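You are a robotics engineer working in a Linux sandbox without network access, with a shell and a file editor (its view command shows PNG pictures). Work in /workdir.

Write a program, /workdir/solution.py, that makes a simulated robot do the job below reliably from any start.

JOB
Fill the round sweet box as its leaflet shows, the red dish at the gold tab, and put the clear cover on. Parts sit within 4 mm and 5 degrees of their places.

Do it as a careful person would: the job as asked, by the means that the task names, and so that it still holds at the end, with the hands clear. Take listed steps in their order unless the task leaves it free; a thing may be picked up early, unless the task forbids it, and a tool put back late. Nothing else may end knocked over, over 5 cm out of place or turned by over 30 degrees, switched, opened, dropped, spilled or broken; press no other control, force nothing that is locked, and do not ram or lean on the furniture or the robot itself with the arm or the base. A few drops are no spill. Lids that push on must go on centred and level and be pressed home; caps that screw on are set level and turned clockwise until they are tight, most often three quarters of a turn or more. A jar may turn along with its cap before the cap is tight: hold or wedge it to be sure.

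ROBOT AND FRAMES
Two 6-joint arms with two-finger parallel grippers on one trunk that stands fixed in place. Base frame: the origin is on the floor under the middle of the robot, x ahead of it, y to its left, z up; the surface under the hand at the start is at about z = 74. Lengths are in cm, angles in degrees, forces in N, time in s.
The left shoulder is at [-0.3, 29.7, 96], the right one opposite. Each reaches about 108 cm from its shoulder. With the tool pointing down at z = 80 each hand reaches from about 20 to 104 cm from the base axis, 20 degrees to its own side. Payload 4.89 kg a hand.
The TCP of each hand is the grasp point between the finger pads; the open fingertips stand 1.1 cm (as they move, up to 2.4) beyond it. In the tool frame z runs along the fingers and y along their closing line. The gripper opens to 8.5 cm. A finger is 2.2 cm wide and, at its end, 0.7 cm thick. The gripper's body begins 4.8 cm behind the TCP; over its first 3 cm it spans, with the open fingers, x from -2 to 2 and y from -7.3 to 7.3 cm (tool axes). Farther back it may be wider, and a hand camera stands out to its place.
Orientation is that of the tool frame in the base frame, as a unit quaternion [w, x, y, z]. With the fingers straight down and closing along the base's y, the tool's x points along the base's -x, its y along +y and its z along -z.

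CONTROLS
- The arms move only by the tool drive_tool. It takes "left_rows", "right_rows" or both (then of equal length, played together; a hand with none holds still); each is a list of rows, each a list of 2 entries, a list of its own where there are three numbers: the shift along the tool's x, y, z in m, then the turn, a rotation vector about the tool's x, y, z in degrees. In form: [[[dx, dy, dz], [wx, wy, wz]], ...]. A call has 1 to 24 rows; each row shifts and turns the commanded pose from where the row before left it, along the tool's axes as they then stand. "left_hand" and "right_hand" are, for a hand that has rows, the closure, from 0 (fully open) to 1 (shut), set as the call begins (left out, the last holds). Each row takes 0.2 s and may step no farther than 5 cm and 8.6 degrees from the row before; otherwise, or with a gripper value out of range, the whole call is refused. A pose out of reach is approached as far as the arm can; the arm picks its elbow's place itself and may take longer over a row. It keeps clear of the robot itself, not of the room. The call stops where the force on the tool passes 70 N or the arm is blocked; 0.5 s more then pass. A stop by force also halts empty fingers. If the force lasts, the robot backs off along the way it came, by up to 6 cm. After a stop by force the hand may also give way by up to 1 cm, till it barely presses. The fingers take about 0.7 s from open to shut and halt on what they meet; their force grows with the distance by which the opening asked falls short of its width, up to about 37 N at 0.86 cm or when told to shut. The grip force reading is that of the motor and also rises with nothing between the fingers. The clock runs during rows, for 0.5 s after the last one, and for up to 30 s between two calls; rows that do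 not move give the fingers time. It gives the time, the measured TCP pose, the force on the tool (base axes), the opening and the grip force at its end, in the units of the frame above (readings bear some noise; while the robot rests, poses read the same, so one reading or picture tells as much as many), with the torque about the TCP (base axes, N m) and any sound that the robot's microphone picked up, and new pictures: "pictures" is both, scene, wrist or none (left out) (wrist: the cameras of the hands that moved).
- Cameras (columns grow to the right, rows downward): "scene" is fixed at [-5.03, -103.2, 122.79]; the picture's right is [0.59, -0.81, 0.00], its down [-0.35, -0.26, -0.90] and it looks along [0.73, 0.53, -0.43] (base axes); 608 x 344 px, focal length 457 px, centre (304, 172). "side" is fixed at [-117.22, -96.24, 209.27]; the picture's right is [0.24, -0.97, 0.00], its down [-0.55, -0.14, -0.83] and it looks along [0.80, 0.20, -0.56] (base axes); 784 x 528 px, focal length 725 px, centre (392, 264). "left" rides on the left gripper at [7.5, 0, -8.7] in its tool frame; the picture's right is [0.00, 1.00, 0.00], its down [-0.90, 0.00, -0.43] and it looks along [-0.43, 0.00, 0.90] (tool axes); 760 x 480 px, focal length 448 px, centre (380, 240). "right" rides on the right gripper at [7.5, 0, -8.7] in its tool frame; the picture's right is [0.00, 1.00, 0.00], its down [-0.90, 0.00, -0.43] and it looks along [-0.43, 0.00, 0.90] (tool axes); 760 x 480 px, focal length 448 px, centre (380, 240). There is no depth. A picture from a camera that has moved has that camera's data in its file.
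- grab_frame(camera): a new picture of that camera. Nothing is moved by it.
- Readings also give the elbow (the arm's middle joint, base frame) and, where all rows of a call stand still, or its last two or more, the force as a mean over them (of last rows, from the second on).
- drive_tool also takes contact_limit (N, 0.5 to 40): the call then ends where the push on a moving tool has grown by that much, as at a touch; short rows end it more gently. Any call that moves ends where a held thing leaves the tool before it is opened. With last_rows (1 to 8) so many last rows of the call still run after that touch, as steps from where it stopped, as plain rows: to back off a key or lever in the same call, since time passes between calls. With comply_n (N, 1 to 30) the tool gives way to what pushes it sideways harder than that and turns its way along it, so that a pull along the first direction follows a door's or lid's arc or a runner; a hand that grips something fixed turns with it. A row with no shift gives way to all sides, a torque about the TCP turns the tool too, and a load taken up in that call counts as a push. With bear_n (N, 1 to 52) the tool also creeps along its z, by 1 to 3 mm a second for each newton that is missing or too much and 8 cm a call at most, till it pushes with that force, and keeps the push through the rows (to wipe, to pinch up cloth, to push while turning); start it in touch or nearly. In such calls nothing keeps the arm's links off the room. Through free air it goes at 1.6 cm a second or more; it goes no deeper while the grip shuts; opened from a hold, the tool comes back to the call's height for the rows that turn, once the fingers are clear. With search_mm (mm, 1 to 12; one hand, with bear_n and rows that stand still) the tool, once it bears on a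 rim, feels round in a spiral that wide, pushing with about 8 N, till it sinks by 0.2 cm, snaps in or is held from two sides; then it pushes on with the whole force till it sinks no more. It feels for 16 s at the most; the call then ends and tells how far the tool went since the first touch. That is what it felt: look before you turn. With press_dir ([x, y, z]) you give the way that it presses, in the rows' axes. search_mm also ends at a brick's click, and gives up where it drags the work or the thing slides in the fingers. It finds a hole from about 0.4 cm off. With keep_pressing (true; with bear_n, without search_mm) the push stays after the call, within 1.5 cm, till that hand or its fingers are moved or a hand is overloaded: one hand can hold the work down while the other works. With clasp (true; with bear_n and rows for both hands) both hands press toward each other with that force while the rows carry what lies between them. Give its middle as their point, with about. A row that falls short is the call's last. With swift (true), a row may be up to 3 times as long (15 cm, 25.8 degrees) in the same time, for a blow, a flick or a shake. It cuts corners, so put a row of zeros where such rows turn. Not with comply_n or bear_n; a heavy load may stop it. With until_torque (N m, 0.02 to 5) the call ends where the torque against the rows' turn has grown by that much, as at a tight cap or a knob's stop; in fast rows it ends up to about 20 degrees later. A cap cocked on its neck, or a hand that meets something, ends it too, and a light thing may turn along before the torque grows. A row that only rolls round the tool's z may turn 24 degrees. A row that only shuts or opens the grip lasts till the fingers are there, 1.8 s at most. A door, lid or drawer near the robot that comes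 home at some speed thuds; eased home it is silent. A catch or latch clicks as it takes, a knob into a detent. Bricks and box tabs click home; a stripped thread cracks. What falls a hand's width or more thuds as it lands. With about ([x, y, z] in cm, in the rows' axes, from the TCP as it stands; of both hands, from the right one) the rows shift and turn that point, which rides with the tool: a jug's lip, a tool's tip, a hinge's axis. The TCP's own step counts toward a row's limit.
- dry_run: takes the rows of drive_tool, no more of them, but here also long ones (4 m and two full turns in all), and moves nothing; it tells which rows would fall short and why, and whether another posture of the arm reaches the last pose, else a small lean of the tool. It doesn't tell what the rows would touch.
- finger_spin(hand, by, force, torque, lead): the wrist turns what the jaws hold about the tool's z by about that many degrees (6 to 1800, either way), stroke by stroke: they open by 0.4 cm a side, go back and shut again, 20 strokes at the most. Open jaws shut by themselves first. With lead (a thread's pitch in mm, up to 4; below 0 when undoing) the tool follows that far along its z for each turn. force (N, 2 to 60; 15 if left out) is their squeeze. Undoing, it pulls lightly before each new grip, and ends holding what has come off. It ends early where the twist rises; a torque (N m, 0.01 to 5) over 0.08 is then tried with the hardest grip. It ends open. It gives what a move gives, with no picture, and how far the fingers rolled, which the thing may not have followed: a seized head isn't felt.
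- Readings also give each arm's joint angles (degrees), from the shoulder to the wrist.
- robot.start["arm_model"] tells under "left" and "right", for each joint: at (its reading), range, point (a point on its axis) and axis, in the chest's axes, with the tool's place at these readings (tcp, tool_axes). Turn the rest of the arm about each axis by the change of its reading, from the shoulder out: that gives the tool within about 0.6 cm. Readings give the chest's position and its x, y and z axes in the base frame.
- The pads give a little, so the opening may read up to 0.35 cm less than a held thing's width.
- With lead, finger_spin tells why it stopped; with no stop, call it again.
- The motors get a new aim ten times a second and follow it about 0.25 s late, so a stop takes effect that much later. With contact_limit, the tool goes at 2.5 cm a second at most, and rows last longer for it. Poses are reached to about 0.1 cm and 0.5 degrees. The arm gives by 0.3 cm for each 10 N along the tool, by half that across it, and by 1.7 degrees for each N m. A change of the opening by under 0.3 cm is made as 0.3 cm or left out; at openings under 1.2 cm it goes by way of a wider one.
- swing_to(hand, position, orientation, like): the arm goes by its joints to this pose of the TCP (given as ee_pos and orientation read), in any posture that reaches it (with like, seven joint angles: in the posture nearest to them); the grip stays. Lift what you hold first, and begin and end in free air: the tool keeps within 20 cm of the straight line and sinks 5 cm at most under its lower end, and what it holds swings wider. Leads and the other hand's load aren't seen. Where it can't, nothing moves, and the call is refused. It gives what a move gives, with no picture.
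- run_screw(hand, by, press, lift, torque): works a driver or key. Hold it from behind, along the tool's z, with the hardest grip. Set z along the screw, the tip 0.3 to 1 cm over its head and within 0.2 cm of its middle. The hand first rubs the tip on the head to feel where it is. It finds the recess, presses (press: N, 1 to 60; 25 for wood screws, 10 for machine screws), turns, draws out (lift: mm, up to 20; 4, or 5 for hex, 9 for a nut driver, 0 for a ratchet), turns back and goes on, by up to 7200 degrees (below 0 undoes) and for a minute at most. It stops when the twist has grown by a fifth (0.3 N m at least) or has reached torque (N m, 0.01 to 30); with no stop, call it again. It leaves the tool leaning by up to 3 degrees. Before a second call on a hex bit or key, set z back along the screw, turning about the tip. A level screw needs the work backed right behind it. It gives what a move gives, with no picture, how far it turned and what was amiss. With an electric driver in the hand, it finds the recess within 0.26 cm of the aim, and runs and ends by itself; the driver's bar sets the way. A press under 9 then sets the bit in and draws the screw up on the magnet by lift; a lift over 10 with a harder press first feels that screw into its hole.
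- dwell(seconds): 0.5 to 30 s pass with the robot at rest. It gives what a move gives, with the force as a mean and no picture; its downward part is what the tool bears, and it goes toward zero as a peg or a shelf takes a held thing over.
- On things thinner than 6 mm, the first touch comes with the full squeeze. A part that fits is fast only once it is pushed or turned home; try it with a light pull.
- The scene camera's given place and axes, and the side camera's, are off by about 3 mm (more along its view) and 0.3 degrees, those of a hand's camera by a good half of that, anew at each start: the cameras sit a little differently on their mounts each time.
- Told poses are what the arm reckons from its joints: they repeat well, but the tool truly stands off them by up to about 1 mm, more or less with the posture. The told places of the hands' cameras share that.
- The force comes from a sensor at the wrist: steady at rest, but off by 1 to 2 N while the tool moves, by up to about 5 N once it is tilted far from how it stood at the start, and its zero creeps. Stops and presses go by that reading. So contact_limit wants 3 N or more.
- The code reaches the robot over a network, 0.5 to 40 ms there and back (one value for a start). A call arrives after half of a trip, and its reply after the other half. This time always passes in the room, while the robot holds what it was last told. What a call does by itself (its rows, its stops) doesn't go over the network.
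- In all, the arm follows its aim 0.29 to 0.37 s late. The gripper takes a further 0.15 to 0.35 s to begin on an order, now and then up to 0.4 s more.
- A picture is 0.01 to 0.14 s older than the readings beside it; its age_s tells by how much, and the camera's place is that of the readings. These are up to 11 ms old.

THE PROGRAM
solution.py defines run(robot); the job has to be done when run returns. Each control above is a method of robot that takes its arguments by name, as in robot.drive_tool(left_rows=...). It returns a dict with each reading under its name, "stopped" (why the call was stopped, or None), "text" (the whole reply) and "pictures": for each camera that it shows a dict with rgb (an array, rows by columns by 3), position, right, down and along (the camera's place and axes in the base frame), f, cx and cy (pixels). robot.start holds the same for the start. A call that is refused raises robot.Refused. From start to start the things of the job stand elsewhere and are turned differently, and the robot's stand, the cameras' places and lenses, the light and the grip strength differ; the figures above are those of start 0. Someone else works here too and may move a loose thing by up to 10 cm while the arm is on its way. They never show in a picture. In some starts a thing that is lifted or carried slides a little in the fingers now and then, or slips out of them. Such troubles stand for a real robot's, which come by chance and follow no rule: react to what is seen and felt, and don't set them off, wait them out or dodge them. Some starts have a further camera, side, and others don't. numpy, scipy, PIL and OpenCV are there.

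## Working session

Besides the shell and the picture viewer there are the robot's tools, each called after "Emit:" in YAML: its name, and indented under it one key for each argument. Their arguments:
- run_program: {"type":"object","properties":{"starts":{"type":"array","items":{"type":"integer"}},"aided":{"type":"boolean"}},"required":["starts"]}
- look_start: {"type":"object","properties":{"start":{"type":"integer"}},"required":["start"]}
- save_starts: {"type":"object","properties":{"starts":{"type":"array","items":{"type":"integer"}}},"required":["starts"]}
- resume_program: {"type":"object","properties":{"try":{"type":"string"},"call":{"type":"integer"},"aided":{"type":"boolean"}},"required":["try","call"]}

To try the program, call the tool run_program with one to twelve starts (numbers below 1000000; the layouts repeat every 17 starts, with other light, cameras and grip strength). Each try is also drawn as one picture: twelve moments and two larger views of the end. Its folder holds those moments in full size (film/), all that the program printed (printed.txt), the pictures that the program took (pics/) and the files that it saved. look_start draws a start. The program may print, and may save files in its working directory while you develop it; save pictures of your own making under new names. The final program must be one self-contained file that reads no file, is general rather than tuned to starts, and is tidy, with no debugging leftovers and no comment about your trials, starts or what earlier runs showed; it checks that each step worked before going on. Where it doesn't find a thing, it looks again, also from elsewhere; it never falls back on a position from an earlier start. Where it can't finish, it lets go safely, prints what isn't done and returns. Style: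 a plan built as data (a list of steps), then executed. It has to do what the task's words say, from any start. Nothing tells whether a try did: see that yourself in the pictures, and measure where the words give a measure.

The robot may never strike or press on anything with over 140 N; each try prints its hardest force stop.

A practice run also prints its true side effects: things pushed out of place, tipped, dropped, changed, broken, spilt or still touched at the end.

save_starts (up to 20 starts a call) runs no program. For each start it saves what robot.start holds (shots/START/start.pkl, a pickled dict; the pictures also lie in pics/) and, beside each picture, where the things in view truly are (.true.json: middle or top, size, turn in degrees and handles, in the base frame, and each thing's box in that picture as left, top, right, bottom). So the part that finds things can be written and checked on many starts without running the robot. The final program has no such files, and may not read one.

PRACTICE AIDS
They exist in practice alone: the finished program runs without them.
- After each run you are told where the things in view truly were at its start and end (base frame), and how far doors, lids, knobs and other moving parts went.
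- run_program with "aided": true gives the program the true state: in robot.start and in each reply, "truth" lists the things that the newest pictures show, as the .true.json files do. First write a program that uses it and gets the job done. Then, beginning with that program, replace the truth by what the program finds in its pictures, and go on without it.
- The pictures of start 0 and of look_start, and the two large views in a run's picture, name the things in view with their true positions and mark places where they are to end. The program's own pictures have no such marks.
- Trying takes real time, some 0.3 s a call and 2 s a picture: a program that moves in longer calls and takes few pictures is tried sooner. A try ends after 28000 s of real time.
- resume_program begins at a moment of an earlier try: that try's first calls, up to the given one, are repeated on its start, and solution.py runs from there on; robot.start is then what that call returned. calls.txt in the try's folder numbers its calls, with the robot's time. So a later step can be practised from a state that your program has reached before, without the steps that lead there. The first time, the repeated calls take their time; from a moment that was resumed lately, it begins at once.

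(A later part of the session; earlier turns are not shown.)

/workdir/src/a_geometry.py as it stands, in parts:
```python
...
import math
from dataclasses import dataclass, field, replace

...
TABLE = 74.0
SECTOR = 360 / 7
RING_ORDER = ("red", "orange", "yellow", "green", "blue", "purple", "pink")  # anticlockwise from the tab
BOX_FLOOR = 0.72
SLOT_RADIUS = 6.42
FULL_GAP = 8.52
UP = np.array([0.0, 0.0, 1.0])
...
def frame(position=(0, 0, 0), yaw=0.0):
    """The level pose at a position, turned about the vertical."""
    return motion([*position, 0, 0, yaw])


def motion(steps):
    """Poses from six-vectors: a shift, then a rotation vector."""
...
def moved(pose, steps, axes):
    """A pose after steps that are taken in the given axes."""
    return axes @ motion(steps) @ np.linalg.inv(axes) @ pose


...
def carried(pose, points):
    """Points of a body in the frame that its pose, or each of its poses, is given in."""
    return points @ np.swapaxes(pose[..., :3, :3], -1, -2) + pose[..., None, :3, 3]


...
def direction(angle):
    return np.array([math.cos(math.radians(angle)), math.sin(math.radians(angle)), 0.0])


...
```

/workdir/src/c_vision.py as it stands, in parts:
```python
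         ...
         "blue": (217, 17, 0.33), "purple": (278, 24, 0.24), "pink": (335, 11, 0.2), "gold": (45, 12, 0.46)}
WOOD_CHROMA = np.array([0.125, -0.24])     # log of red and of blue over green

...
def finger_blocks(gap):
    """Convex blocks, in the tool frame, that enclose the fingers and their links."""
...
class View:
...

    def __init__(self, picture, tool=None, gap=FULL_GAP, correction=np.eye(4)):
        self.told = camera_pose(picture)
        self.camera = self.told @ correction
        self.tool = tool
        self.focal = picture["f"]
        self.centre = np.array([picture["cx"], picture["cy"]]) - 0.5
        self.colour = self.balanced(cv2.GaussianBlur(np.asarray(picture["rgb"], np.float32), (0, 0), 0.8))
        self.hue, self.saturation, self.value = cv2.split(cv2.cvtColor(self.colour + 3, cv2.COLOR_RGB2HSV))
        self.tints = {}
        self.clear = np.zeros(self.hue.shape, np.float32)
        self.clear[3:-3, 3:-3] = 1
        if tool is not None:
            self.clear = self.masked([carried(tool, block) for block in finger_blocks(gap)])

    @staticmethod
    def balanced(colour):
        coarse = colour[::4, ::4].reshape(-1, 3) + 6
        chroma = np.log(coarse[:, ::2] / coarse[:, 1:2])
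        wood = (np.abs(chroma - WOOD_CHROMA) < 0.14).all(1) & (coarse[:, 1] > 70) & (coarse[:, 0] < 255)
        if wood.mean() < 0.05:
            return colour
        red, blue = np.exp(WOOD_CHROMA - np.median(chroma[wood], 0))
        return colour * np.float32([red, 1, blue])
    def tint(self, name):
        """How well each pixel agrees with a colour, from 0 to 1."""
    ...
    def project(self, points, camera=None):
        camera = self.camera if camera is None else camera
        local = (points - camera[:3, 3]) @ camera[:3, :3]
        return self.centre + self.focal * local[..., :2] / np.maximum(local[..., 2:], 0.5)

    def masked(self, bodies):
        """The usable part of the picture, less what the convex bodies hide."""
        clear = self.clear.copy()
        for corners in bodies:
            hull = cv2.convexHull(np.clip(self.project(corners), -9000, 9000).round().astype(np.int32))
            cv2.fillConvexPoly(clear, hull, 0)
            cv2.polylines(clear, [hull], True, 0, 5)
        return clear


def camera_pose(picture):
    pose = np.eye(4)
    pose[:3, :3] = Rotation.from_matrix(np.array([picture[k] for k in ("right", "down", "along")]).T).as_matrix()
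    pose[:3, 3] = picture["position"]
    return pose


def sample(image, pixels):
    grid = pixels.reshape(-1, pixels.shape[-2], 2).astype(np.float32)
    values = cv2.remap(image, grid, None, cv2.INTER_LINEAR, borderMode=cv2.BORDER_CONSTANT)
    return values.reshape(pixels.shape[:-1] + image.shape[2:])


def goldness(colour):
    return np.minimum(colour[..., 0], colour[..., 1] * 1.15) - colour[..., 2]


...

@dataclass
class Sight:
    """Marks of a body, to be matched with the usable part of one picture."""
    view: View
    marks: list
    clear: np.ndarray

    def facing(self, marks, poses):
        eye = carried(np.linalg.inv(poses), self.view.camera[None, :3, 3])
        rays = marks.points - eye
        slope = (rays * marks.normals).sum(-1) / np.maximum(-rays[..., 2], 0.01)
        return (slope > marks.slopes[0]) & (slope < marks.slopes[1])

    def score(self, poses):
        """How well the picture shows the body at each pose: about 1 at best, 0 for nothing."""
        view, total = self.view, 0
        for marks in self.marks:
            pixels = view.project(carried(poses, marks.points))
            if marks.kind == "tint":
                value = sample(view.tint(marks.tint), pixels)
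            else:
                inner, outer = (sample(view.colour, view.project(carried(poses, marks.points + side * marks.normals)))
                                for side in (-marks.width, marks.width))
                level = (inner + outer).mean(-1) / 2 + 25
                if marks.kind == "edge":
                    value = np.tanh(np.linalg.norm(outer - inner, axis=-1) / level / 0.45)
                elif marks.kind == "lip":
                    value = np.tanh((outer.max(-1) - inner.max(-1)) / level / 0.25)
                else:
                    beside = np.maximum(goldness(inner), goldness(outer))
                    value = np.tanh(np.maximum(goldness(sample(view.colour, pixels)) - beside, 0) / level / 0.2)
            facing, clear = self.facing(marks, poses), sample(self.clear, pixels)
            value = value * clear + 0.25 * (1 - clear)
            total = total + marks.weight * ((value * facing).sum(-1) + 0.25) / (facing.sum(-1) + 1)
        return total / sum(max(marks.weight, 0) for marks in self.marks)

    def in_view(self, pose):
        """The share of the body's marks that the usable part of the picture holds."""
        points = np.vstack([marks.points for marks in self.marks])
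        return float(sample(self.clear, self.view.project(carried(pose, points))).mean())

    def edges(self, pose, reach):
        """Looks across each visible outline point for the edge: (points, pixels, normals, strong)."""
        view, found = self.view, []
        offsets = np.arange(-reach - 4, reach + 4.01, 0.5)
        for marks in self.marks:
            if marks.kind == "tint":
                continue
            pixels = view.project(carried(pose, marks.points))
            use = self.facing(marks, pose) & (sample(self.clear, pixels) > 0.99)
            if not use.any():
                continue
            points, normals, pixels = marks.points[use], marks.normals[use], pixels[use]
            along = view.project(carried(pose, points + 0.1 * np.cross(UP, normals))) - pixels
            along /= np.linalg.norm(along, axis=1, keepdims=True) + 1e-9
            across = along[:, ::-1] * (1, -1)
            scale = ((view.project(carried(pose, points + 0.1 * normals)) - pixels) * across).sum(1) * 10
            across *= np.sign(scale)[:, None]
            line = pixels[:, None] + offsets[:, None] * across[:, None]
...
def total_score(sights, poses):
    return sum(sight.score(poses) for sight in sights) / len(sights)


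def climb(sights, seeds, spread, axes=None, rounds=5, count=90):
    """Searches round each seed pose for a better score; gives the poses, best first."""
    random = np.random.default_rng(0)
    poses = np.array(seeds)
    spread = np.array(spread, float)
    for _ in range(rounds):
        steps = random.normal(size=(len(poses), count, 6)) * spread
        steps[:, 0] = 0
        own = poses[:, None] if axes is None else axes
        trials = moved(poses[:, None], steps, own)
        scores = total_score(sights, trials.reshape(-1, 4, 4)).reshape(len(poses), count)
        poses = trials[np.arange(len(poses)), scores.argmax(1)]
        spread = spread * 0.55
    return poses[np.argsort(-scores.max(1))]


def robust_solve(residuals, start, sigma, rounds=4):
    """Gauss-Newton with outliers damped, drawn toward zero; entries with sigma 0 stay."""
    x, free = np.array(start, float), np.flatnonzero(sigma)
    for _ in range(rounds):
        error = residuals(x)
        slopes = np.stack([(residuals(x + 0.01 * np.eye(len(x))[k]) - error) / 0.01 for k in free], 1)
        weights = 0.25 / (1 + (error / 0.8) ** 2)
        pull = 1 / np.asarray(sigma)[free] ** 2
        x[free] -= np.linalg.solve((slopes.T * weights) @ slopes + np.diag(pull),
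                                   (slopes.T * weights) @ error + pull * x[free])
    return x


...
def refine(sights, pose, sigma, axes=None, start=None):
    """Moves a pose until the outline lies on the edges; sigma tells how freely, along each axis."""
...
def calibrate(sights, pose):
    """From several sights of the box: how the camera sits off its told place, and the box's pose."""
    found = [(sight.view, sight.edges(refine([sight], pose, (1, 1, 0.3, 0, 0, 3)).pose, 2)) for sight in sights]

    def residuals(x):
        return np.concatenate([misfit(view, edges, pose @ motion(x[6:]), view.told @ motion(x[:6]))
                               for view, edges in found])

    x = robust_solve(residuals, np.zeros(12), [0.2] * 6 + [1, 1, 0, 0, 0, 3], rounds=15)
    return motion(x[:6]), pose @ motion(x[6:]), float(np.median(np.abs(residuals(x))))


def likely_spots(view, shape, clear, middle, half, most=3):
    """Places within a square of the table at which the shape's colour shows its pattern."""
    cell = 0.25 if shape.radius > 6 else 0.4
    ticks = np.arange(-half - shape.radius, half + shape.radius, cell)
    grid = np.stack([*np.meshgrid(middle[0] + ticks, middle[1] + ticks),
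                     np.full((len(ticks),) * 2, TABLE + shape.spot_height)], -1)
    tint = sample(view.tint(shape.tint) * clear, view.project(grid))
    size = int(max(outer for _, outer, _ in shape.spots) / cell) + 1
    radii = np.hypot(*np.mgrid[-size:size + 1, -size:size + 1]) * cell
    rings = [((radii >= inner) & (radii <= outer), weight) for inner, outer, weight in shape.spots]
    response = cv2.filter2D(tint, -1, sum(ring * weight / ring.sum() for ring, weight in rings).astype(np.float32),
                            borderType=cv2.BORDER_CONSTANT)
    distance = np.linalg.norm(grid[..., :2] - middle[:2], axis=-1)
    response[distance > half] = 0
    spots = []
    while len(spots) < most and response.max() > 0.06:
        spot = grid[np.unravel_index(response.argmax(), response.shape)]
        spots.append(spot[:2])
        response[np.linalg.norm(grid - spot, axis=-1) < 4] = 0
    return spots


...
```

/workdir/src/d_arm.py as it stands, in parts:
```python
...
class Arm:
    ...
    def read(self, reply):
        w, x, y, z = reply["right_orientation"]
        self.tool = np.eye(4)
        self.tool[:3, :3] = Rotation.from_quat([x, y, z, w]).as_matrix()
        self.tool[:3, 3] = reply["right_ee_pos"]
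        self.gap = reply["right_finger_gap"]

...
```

View /workdir/dev/a.png

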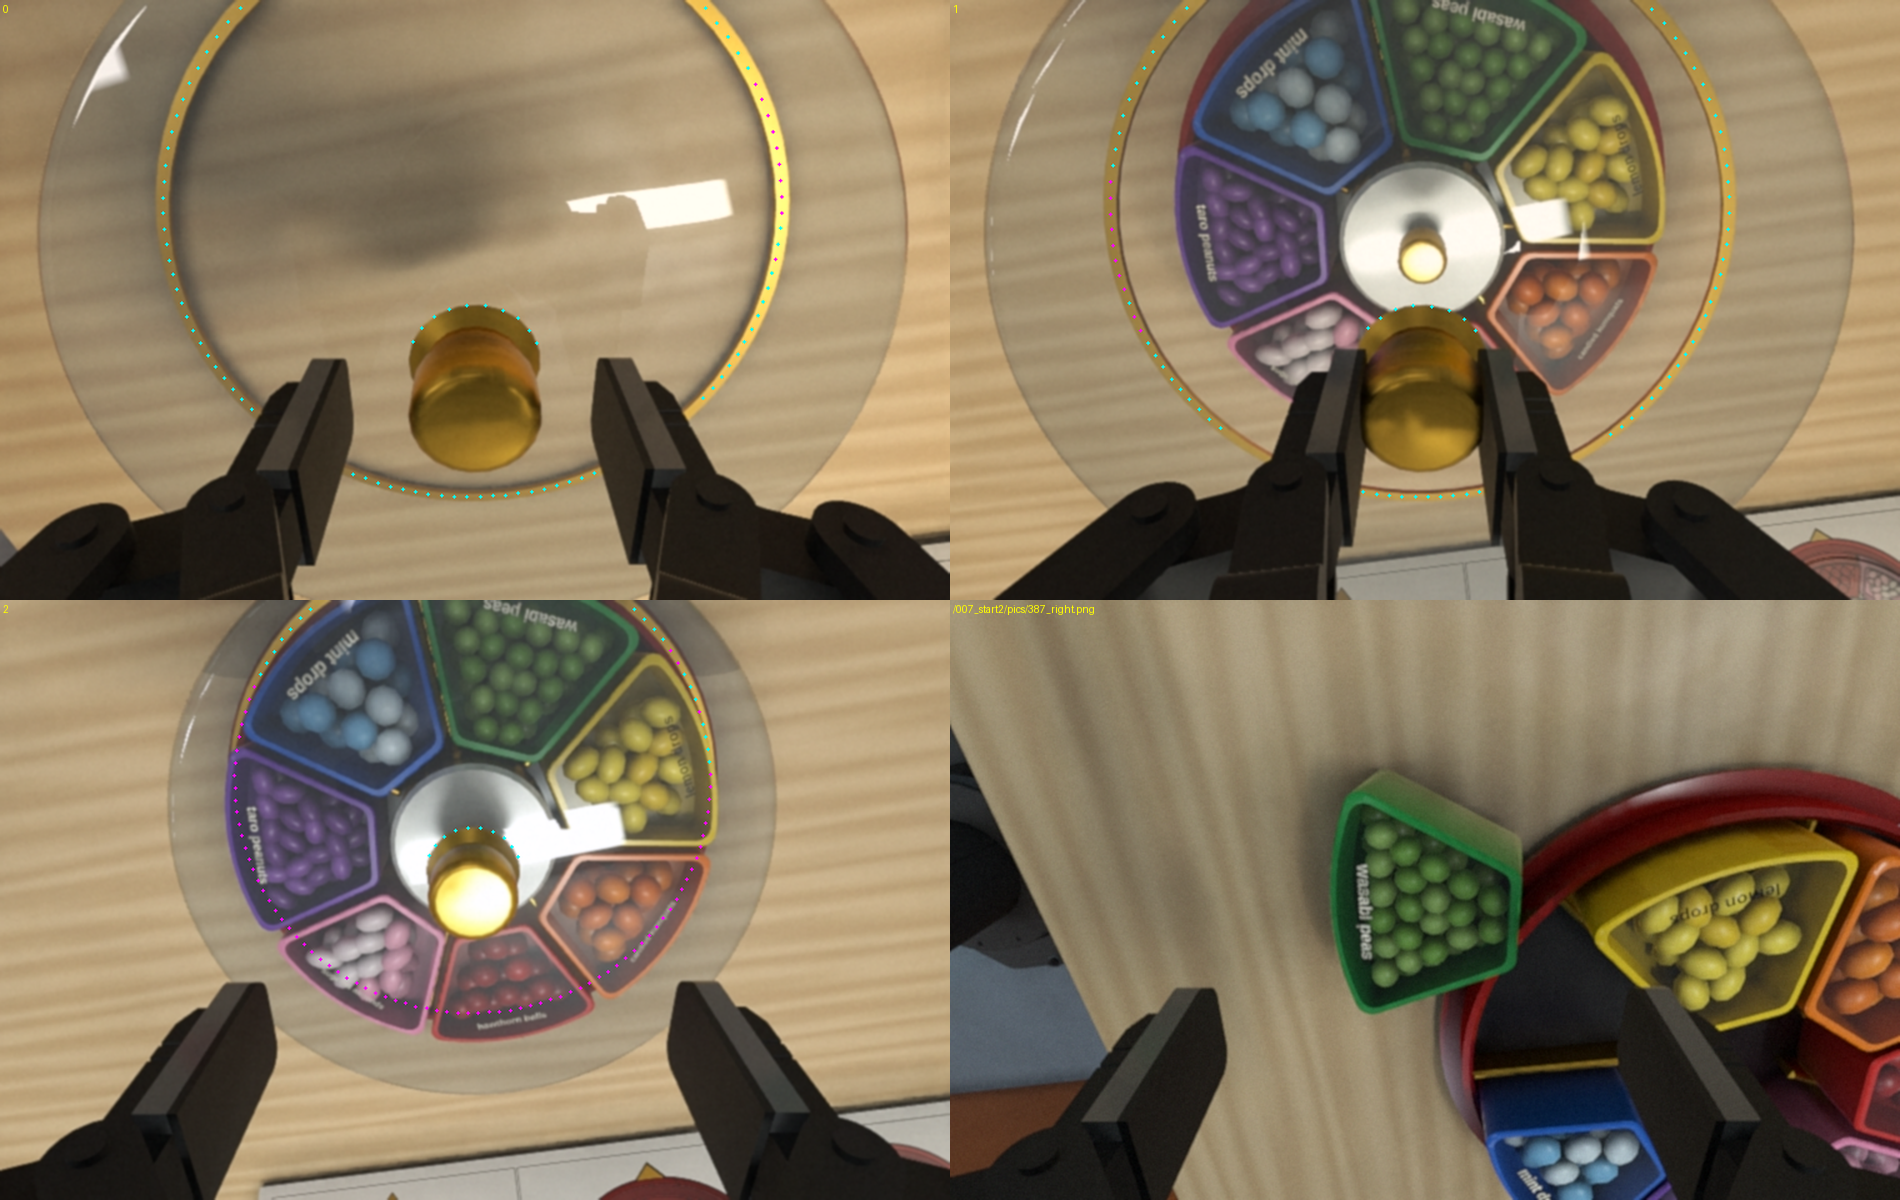

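```bash
cd /workdir; cat > src/b_shapes.py <<'E'

# ---------------------------------------------------------------- what the parts look like

ANY, FAR, NEAR = (-math.inf, math.inf), (0.03, math.inf), (-math.inf, -0.15)


@dataclass
class Marks:
    """Points of a part at which a picture shows something known.

    Kinds: "tint" is a patch of a colour, "edge" a change of colour, "lip" an edge that is brighter
    on the side of the normal, "line" a thin gold strip. A point counts only where the ray from the
    camera runs along its normal, per unit of descent, by an amount within slopes.
    """
    kind: str
    points: np.ndarray
    normals: np.ndarray
    weight: float = 1.0
    slopes: tuple = ANY
    width: float = 0.12
    tint: str = ""
    bevel: float = 0.0           # 1 at an upper rim, -1 at a lower one
    top_only: bool = False       # not to be seen from below


@dataclass
class Shape:
    marks: list
    top_marks: list              # those that still show once it is in the box
    solids: list                 # its convex pieces, each by its corners
    tint: str
    radius: float
    height: float
    pattern: tuple               # the height at which its tint shows from above, and (from, to, weight) of radii
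    core: tuple = (1.9, 2.6)     # the height and radius of a ball that shows its tint from all sides
    is_round: bool = False
    opaque: list = None          # the pieces that hide what is behind them, if not all do


def circle(radius, z, count=49):
    angles = (np.arange(count) + 0.5) * 2 * np.pi / count
    normals = np.stack([np.cos(angles), np.sin(angles), 0 * angles], 1)
    return normals * radius + UP * z, normals


def drum(radius, bottom, top):
    return np.vstack([circle(radius, z, 21)[0] for z in (bottom, top)])


def wedge(inset, z):
    """The outline of a dish: a flat inner face, two sides and an outer arc, with round corners."""
    half, corner, middle = math.pi / 7, 0.67, 6.27
    outer, inner, side = 9.04 - corner, 3.5 + corner, 0.145 + corner
    along, across = np.array([math.cos(half), math.sin(half)]), np.array([math.sin(half), -math.cos(half)])
    start = along * (inner - side * across[0]) / along[0] + side * across
    end = along * math.sqrt(outer ** 2 - side ** 2) + side * across
    arc, flank = math.atan2(end[1], end[0]), math.pi / 2 + half
    half_outline = (
        [((inner, start[1] * t), math.pi) for t in np.linspace(0.1, 0.9, 5)]
        + [(start, (math.pi + flank) / 2)]
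        + [(start + (end - start) * t, flank) for t in np.linspace(0.03, 0.97, 14)]
        + [(end, angle) for angle in np.linspace(flank, arc, 5)[1:-1]]
        + [((outer * math.cos(angle), outer * math.sin(angle)), angle) for angle in np.linspace(arc, 0.02, 11)])
    points = np.array([(x - middle, y * sign, z) for sign in (1, -1) for (x, y), _ in half_outline])
    normals = np.array([(math.cos(a), math.sin(a) * sign, 0) for sign in (1, -1) for _, a in half_outline])
    return points + normals * (corner - inset), normals


def dish_shape(colour):
    top = DISH_HEIGHT
    rim = [Marks("lip", *wedge(0.22, top), 1.5, width=0.11, top_only=True),
           Marks("edge", *wedge(0, top), 1.0, FAR, width=0.11, bevel=1),
           Marks("tint", *wedge(0.12, top), 1.0, tint=colour)]
    body = [Marks("edge", *wedge(0.06, 0.1), 0.5, NEAR, bevel=-1),
            Marks("tint", *wedge(0.2, 0.4), 0.5, NEAR, tint=colour),
            Marks("tint", *wedge(1.1, top), 0.3, tint=colour),
            Marks("tint", *wedge(-0.3, top + 0.2), -1.0, FAR, tint=colour),
            Marks("tint", *wedge(-0.3, -0.2), -0.7, NEAR, tint=colour)]
    solids = [np.vstack([wedge(0, 0)[0], wedge(0, top)[0]])]
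    return Shape(rim + body, rim, solids, colour, 4.1, top, (2.8, [(0, 3, 1), (5.5, 7, -1)]))


def pot_shape():
    lid = [Marks("edge", *circle(3.2, 3.4), 1.5, top_only=True),
           Marks("edge", *circle(0.87, 5.22, 16), 0.4, FAR, bevel=1, top_only=True),
           Marks("tint", *circle(2.8, 3.45), 1.0, tint="white"),
           Marks("tint", *circle(0.6, 4.8, 12), 0.8, tint="yellow", top_only=True)]
    body = [Marks("edge", *circle(3.2, 0.45), 0.3, NEAR, bevel=-1),
            Marks("tint", *circle(3.6, 3.4), -1.0, FAR, tint="white")]
    solids = [drum(3.2, 0, 3.5), drum(0.9, 3.5, 5.3)]
    return Shape(lid + body, lid, solids, "white", 3.2, 5.3, (3.4, [(1.3, 2.9, 1), (4.5, 6, -1)]), is_round=True)


def cover_shape():
    marks = [Marks("line", *circle(10.18, 0.32, 119), 2.0, width=0.42),
             Marks("edge", *circle(1.6, 6.26, 24), 0.4, NEAR),
             Marks("edge", *circle(1.33, 8.45, 24), 0.3, FAR, bevel=1),
             Marks("tint", *circle(1.3, 6.7, 16), 0.6, NEAR, tint="gold")]
    knob = drum(1.5, 6.2, 8.6)
    band = np.stack([circle(radius, z, 28)[0] for radius in (10, 10.4) for z in (0, 0.5)], 1)
    return Shape(marks, marks, [drum(10.3, 0, 6.3), knob], "gold", 10.3, 8.6,
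                 (0.3, [(9.95, 10.4, 1), (9, 9.6, -0.5), (10.8, 11.4, -0.5)]), core=(7.3, 1.4), is_round=True,
                 opaque=[knob, *np.concatenate([band, np.roll(band, 1, 0)], 1)])


def box_shape():
    spokes = [(direction((k + 0.5) * SECTOR), r) for k in range(7) for r in np.linspace(3.8, 8.6, 13)]
    dividers = (np.array([way * r + UP * 1.83 for way, r in spokes]),
                np.array([np.cross(UP, way) for way, _ in spokes]))
    flanks = [(sign, t) for sign in (1, -1) for t in np.linspace(0.1, 0.85, 7)]
    tab_edge = np.array([(12.4 - 1.8 * t, 1.45 * t * sign, 0.35) for sign, t in flanks])
    tab_normals = np.array([(0.63, 0.78 * sign, 0) for sign, _ in flanks])
    tab_middle = tab_edge * (1, 0.4, 1) - (0.15, 0, 0)
    marks = [Marks("line", *dividers, 1.5, width=0.3),
             Marks("edge", *circle(9.83, 2.3, 119), 0.6, (0.55, math.inf)),
             Marks("edge", *circle(10.6, BOX_FLOOR + 0.03, 119), 0.8, (-0.25, 0.43)),
             Marks("edge", *circle(9.41, BOX_FLOOR + 0.01, 119), 0.3, (0.08, math.inf)),
             Marks("edge", *circle(9.41, 2.15, 119), 0.5, (-1.2, -0.08)),
             Marks("tint", *circle(9.68, 2.3), 1.0, tint="red"),
             Marks("tint", *circle(11.0, 0), -0.5, (-math.inf, 0.4), tint="red"),
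             Marks("edge", tab_edge, tab_normals, 0.3),
             Marks("tint", tab_middle, tab_normals, 0.5, tint="gold"),
             Marks("tint", tab_edge + 0.4 * tab_normals, tab_normals, -0.3, tint="gold")]
    return Shape(marks, marks, [drum(10.6, 0, BOX_FLOOR), drum(9.85, 0, 2.3)], "red", 10.6, 2.3,
                 (1.8, [(9.2, 10.2, 1), (4, 8, -0.5), (11.8, 13, -0.5)]))


SHAPES = {colour: dish_shape(colour) for colour in RING_ORDER}
SHAPES.update(pot=pot_shape(), cover=cover_shape(), box=box_shape())

# The place of each part in the frame of the box, whose x axis points at the tab.
PLACES = {colour: frame(direction(k * SECTOR) * SLOT_RADIUS + UP * BOX_FLOOR, k * SECTOR)
          for k, colour in enumerate(RING_ORDER)}
PLACES.update(pot=frame(UP * BOX_FLOOR), cover=frame(UP * BOX_FLOOR))
E
sed -i 's/^SLOT_RADIUS = 6.42/SLOT_RADIUS = 6.42\nDISH_HEIGHT = 3.85/; s/from dataclasses import dataclass, field, replace/from dataclasses import dataclass, replace/' src/a_geometry.py
python3 - <<'E'
s=open('src/c_vision.py').read()
def sub(a,b,new):
    global s
    i=s.index(a); j=s.index(b,i) if b else len(s); s=s[:i]+new+s[j:]
sub("    def __init__(self, picture","    @staticmethod",'''    def __init__(self, picture, tool=None, gap=FULL_GAP, correction=np.eye(4)):
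        self.told = camera_pose(picture)
        self.camera = self.told @ correction
        self.focal = picture["f"]
        self.centre = np.array([picture["cx"], picture["cy"]]) - 0.5
        self.colour = self.balanced(cv2.GaussianBlur(np.asarray(picture["rgb"], np.float32), (0, 0), 0.8))
        self.hue, self.saturation, self.value = cv2.split(cv2.cvtColor(self.colour + 3, cv2.COLOR_RGB2HSV))
        self.tints = {}
        self.fingers = np.full(self.hue.shape, HIDDEN, np.float32)
        self.fingers[3:-3, 3:-3] = 0
        if tool is not None:
            for block in finger_blocks(gap):
                self.paint(self.fingers, carried(tool, block), HIDDEN)

''')
sub("    def masked(","def camera_pose",'''    def paint(self, image, corners, value):
        hull = cv2.convexHull(np.clip(self.project(corners), -9000, 9000).round().astype(np.int32))
        cv2.fillConvexPoly(image, hull, float(value))
        cv2.polylines(image, [hull], True, float(value), 5)

    def screen(self, things):
        """For each pixel, the height below which the fingers or these things hide what is there."""
        layers = []
        for name, pose in things.items():
            for body in SHAPES[name].opaque or SHAPES[name].solids:
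                corners = carried(pose, body)
                low, high = corners[:, 2].min(), corners[:, 2].max()
                layers += [(0.3 * low + 0.7 * high, corners), (high, corners[corners[:, 2] > (low + high) / 2])]
        image = np.zeros_like(self.fingers)
        for height, corners in sorted(layers, key=lambda layer: layer[0]):
            self.paint(image, corners, height)
        return np.maximum(image, self.fingers)


''')
s=s.replace("WOOD_CHROMA = np","HIDDEN = 1e4\nWOOD_CHROMA = np")
s=s.replace("def sample(image, pixels):","def sample(image, pixels, outside=0.0):").replace("borderMode=cv2.BORDER_CONSTANT)\n    return values","borderMode=cv2.BORDER_CONSTANT, borderValue=outside)\n    return values")
sub("@dataclass\nclass Sight","    def edges",'''@dataclass
class Sight:
    """Marks of a body, to be matched with what one picture shows in front of a screen."""
    view: View
    marks: list
    screen: np.ndarray

    def shown(self, points):
        """The pixels of points, and whether nothing hides them."""
        pixels = self.view.project(points)
        return pixels, sample(self.screen, pixels, HIDDEN) < points[..., 2] + 0.3

    def facing(self, marks, poses):
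        rays = marks.points - carried(np.linalg.inv(poses), self.view.camera[None, :3, 3])
        descent = -rays[..., 2] + 1e-9
        slope = (rays * marks.normals).sum(-1) / descent
        return (slope > marks.slopes[0]) & (slope < marks.slopes[1]) & ((descent > 2) | (not marks.top_only))

    def score(self, poses):
        """How well the picture shows the body at each pose: about 1 at best, 0 for nothing."""
        view, total = self.view, 0
        for marks in self.marks:
            pixels, shown = self.shown(carried(poses, marks.points))
            if marks.kind == "tint":
                value = sample(view.tint(marks.tint), pixels)
            else:
                across = marks.width * (marks.normals + UP * marks.bevel * 0.7)
                inner, outer = (sample(view.colour, view.project(carried(poses, marks.points + side * across)))
                                for side in (-1, 1))
                level = (inner + outer).mean(-1) / 2 + 25
                if marks.kind == "edge":
                    value = np.tanh(np.linalg.norm(outer - inner, axis=-1) / level / 0.45)
                elif marks.kind == "lip":
                    value = np.tanh((outer.max(-1) - inner.max(-1)) / level / 0.25)
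                else:
                    beside = np.maximum(goldness(inner), goldness(outer))
                    value = np.tanh(np.maximum(goldness(sample(view.colour, pixels)) - beside, 0) / level / 0.2)
            facing = self.facing(marks, poses)
            value = np.where(shown, value, 0.25)
            total = total + marks.weight * ((value * facing).sum(-1) + 0.25) / (facing.sum(-1) + 1)
        return total / sum(max(marks.weight, 0) for marks in self.marks)

    def in_view(self, pose):
        """The share of the body's marks that nothing else hides."""
        return float(self.shown(carried(pose, np.vstack([marks.points for marks in self.marks])))[1].mean())

''')
s=s.replace('''            pixels = view.project(carried(pose, marks.points))
            use = self.facing(marks, pose) & (sample(self.clear, pixels) > 0.99)
''','''            pixels, shown = self.shown(carried(pose, marks.points))
            use = self.facing(marks, pose) & shown
''')
sub("def climb(","def robust_solve",'''def climb(sights, seeds, spread, axes=None, pivot=0.0, rounds=5, count=90):
    """Searches round each seed for a better score, in given axes or its own; gives the poses, best first."""
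    random = np.random.default_rng(0)
    poses = np.array(seeds)
    spread = np.array(spread, float)
    for _ in range(rounds):
        steps = random.normal(size=(len(poses), count, 6)) * spread
        steps[:, 0] = 0
        trials = moved(poses[:, None], steps, poses[:, None] @ frame(UP * pivot) if axes is None else axes)
        scores = total_score(sights, trials.reshape(-1, 4, 4)).reshape(len(poses), count)
        poses = trials[np.arange(len(poses)), scores.argmax(1)]
        spread = spread * 0.55
    return poses[np.argsort(-scores.max(1))]


''')
s=s.replace('''    found = [(sight.view, sight.edges(refine([sight], pose, (1, 1, 0.3, 0, 0, 3)).pose, 2)) for sight in sights]
''','''    found = []
    for sight in sights:
        rough = climb([sight], [pose] * 3, (0.25, 0.25, 0.15, 0, 0, 0.7))[0]
        found.append((sight.view, sight.edges(refine([sight], rough, (1, 1, 0.3, 0, 0, 3)).pose, 2)))
''')
sub("def likely_spots",None,'''def likely_spots(sights, tint, rings, middle, within, heights, most=3):
    """Points near a middle, at some heights over the table, round which a colour shows in a pattern of rings."""
    widest = max(outer for _, outer, _ in rings)
    cell = 0.25 if widest > 8 else 0.4
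    ticks = np.arange(-within - widest, within + widest, cell)
    size = int(widest / cell) + 1
    radii = np.hypot(*np.mgrid[-size:size + 1, -size:size + 1]) * cell
    masks = [((radii >= inner) & (radii <= outer), weight) for inner, outer, weight in rings]
    kernel = sum(mask * weight / mask.sum() for mask, weight in masks).astype(np.float32)
    grid = np.stack(np.meshgrid(TABLE + np.array(heights), middle[1] + ticks, middle[0] + ticks, indexing="ij")[::-1], -1)
    response = np.zeros(grid.shape[:-1], np.float32)
    for sight in sights:
        for layer, points in zip(response, grid):
            pixels, shown = sight.shown(points)
            layer += cv2.filter2D(sample(sight.view.tint(tint), pixels) * shown, -1, kernel) / len(sights)
    response[np.linalg.norm(grid[..., :2] - middle[:2], axis=-1) > within] = 0
    spots = []
    while len(spots) < most and response.max() > 0.06:
        spots.append(grid[np.unravel_index(response.argmax(), response.shape)])
        response[np.linalg.norm((grid - spots[-1])[..., :2], axis=-1) < 4] = 0
    return spots


def standing_freedom(shape, shift, turn):
    return (shift, shift, 0, 0, 0, 0 if shape.is_round else turn)


def full_freedom(shape, shift, turn):
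    return (shift, shift, shift, turn, turn, 0 if shape.is_round else turn)


def detect(sight, shape, middle, within):
    """Fits of a shape that stands on the table within some distance of a point, best first."""
    yaws = [0] if shape.is_round else np.arange(14) * SECTOR / 2
    height, rings = shape.pattern
    fits = []
    for spot in likely_spots([sight], shape.tint, rings, middle, within, [height]):
        seeds = [frame((*spot[:2], TABLE), yaw) for yaw in yaws]
        seeds = climb([sight], seeds, standing_freedom(shape, 0.5, 8), rounds=2, count=max(50, 200 // len(yaws)))
        best = climb([sight], seeds[:4], standing_freedom(shape, 0.25, 4))[0]
        fits.append(refine([sight], best, standing_freedom(shape, 1, 10)))
    return sorted(fits, key=lambda fit: -fit.score)


def detect_anyhow(sights, shape, middle, within):
    """Fits, from several views, of a shape that may lean, lie or rest on something, best first."""
    height, radius = shape.core
    turns = np.tile(np.eye(4), (3000, 1, 1))
    turns[:, :3, :3] = Rotation.random(len(turns), 0).as_matrix()
    if shape.radius > shape.height:
        turns[::4, :3, :3] = motion(np.random.default_rng(0).uniform(-1, 1, (750, 6)) * (0, 0, 0, 25, 25, 0))[:, :3, :3] \\
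            @ motion(np.outer(np.arange(750), (0, 0, 0, 0, 0, 137.5)))[:, :3, :3]
    rings = [(0, radius, 1), (2 * radius, 2.5 * radius, -1)]
    fits = []
    for spot in likely_spots(sights, shape.tint, rings, middle, within, height + np.arange(0, 6.1, 1)):
        seeds = frame(spot) @ turns @ frame(-UP * height)
        seeds = seeds[np.argsort(-total_score(sights, seeds))[:24]]
        seeds = climb(sights, seeds, full_freedom(shape, 0.5, 9), pivot=height, rounds=3, count=50)
        seeds = climb(sights, seeds[:6], full_freedom(shape, 0.3, 6), pivot=height, rounds=4)
        best = climb(sights, seeds[:2], full_freedom(shape, 0.12, 2), pivot=height, rounds=3)[0]
        fits.append(refine(sights, best, full_freedom(shape, 0.5, 5)))
    return sorted(fits, key=lambda fit: -fit.score)
''')
open('src/c_vision.py','w').write(s)
E
grep -n "clear\|masked" src/c_vision.py
```

```text
(no output)
```

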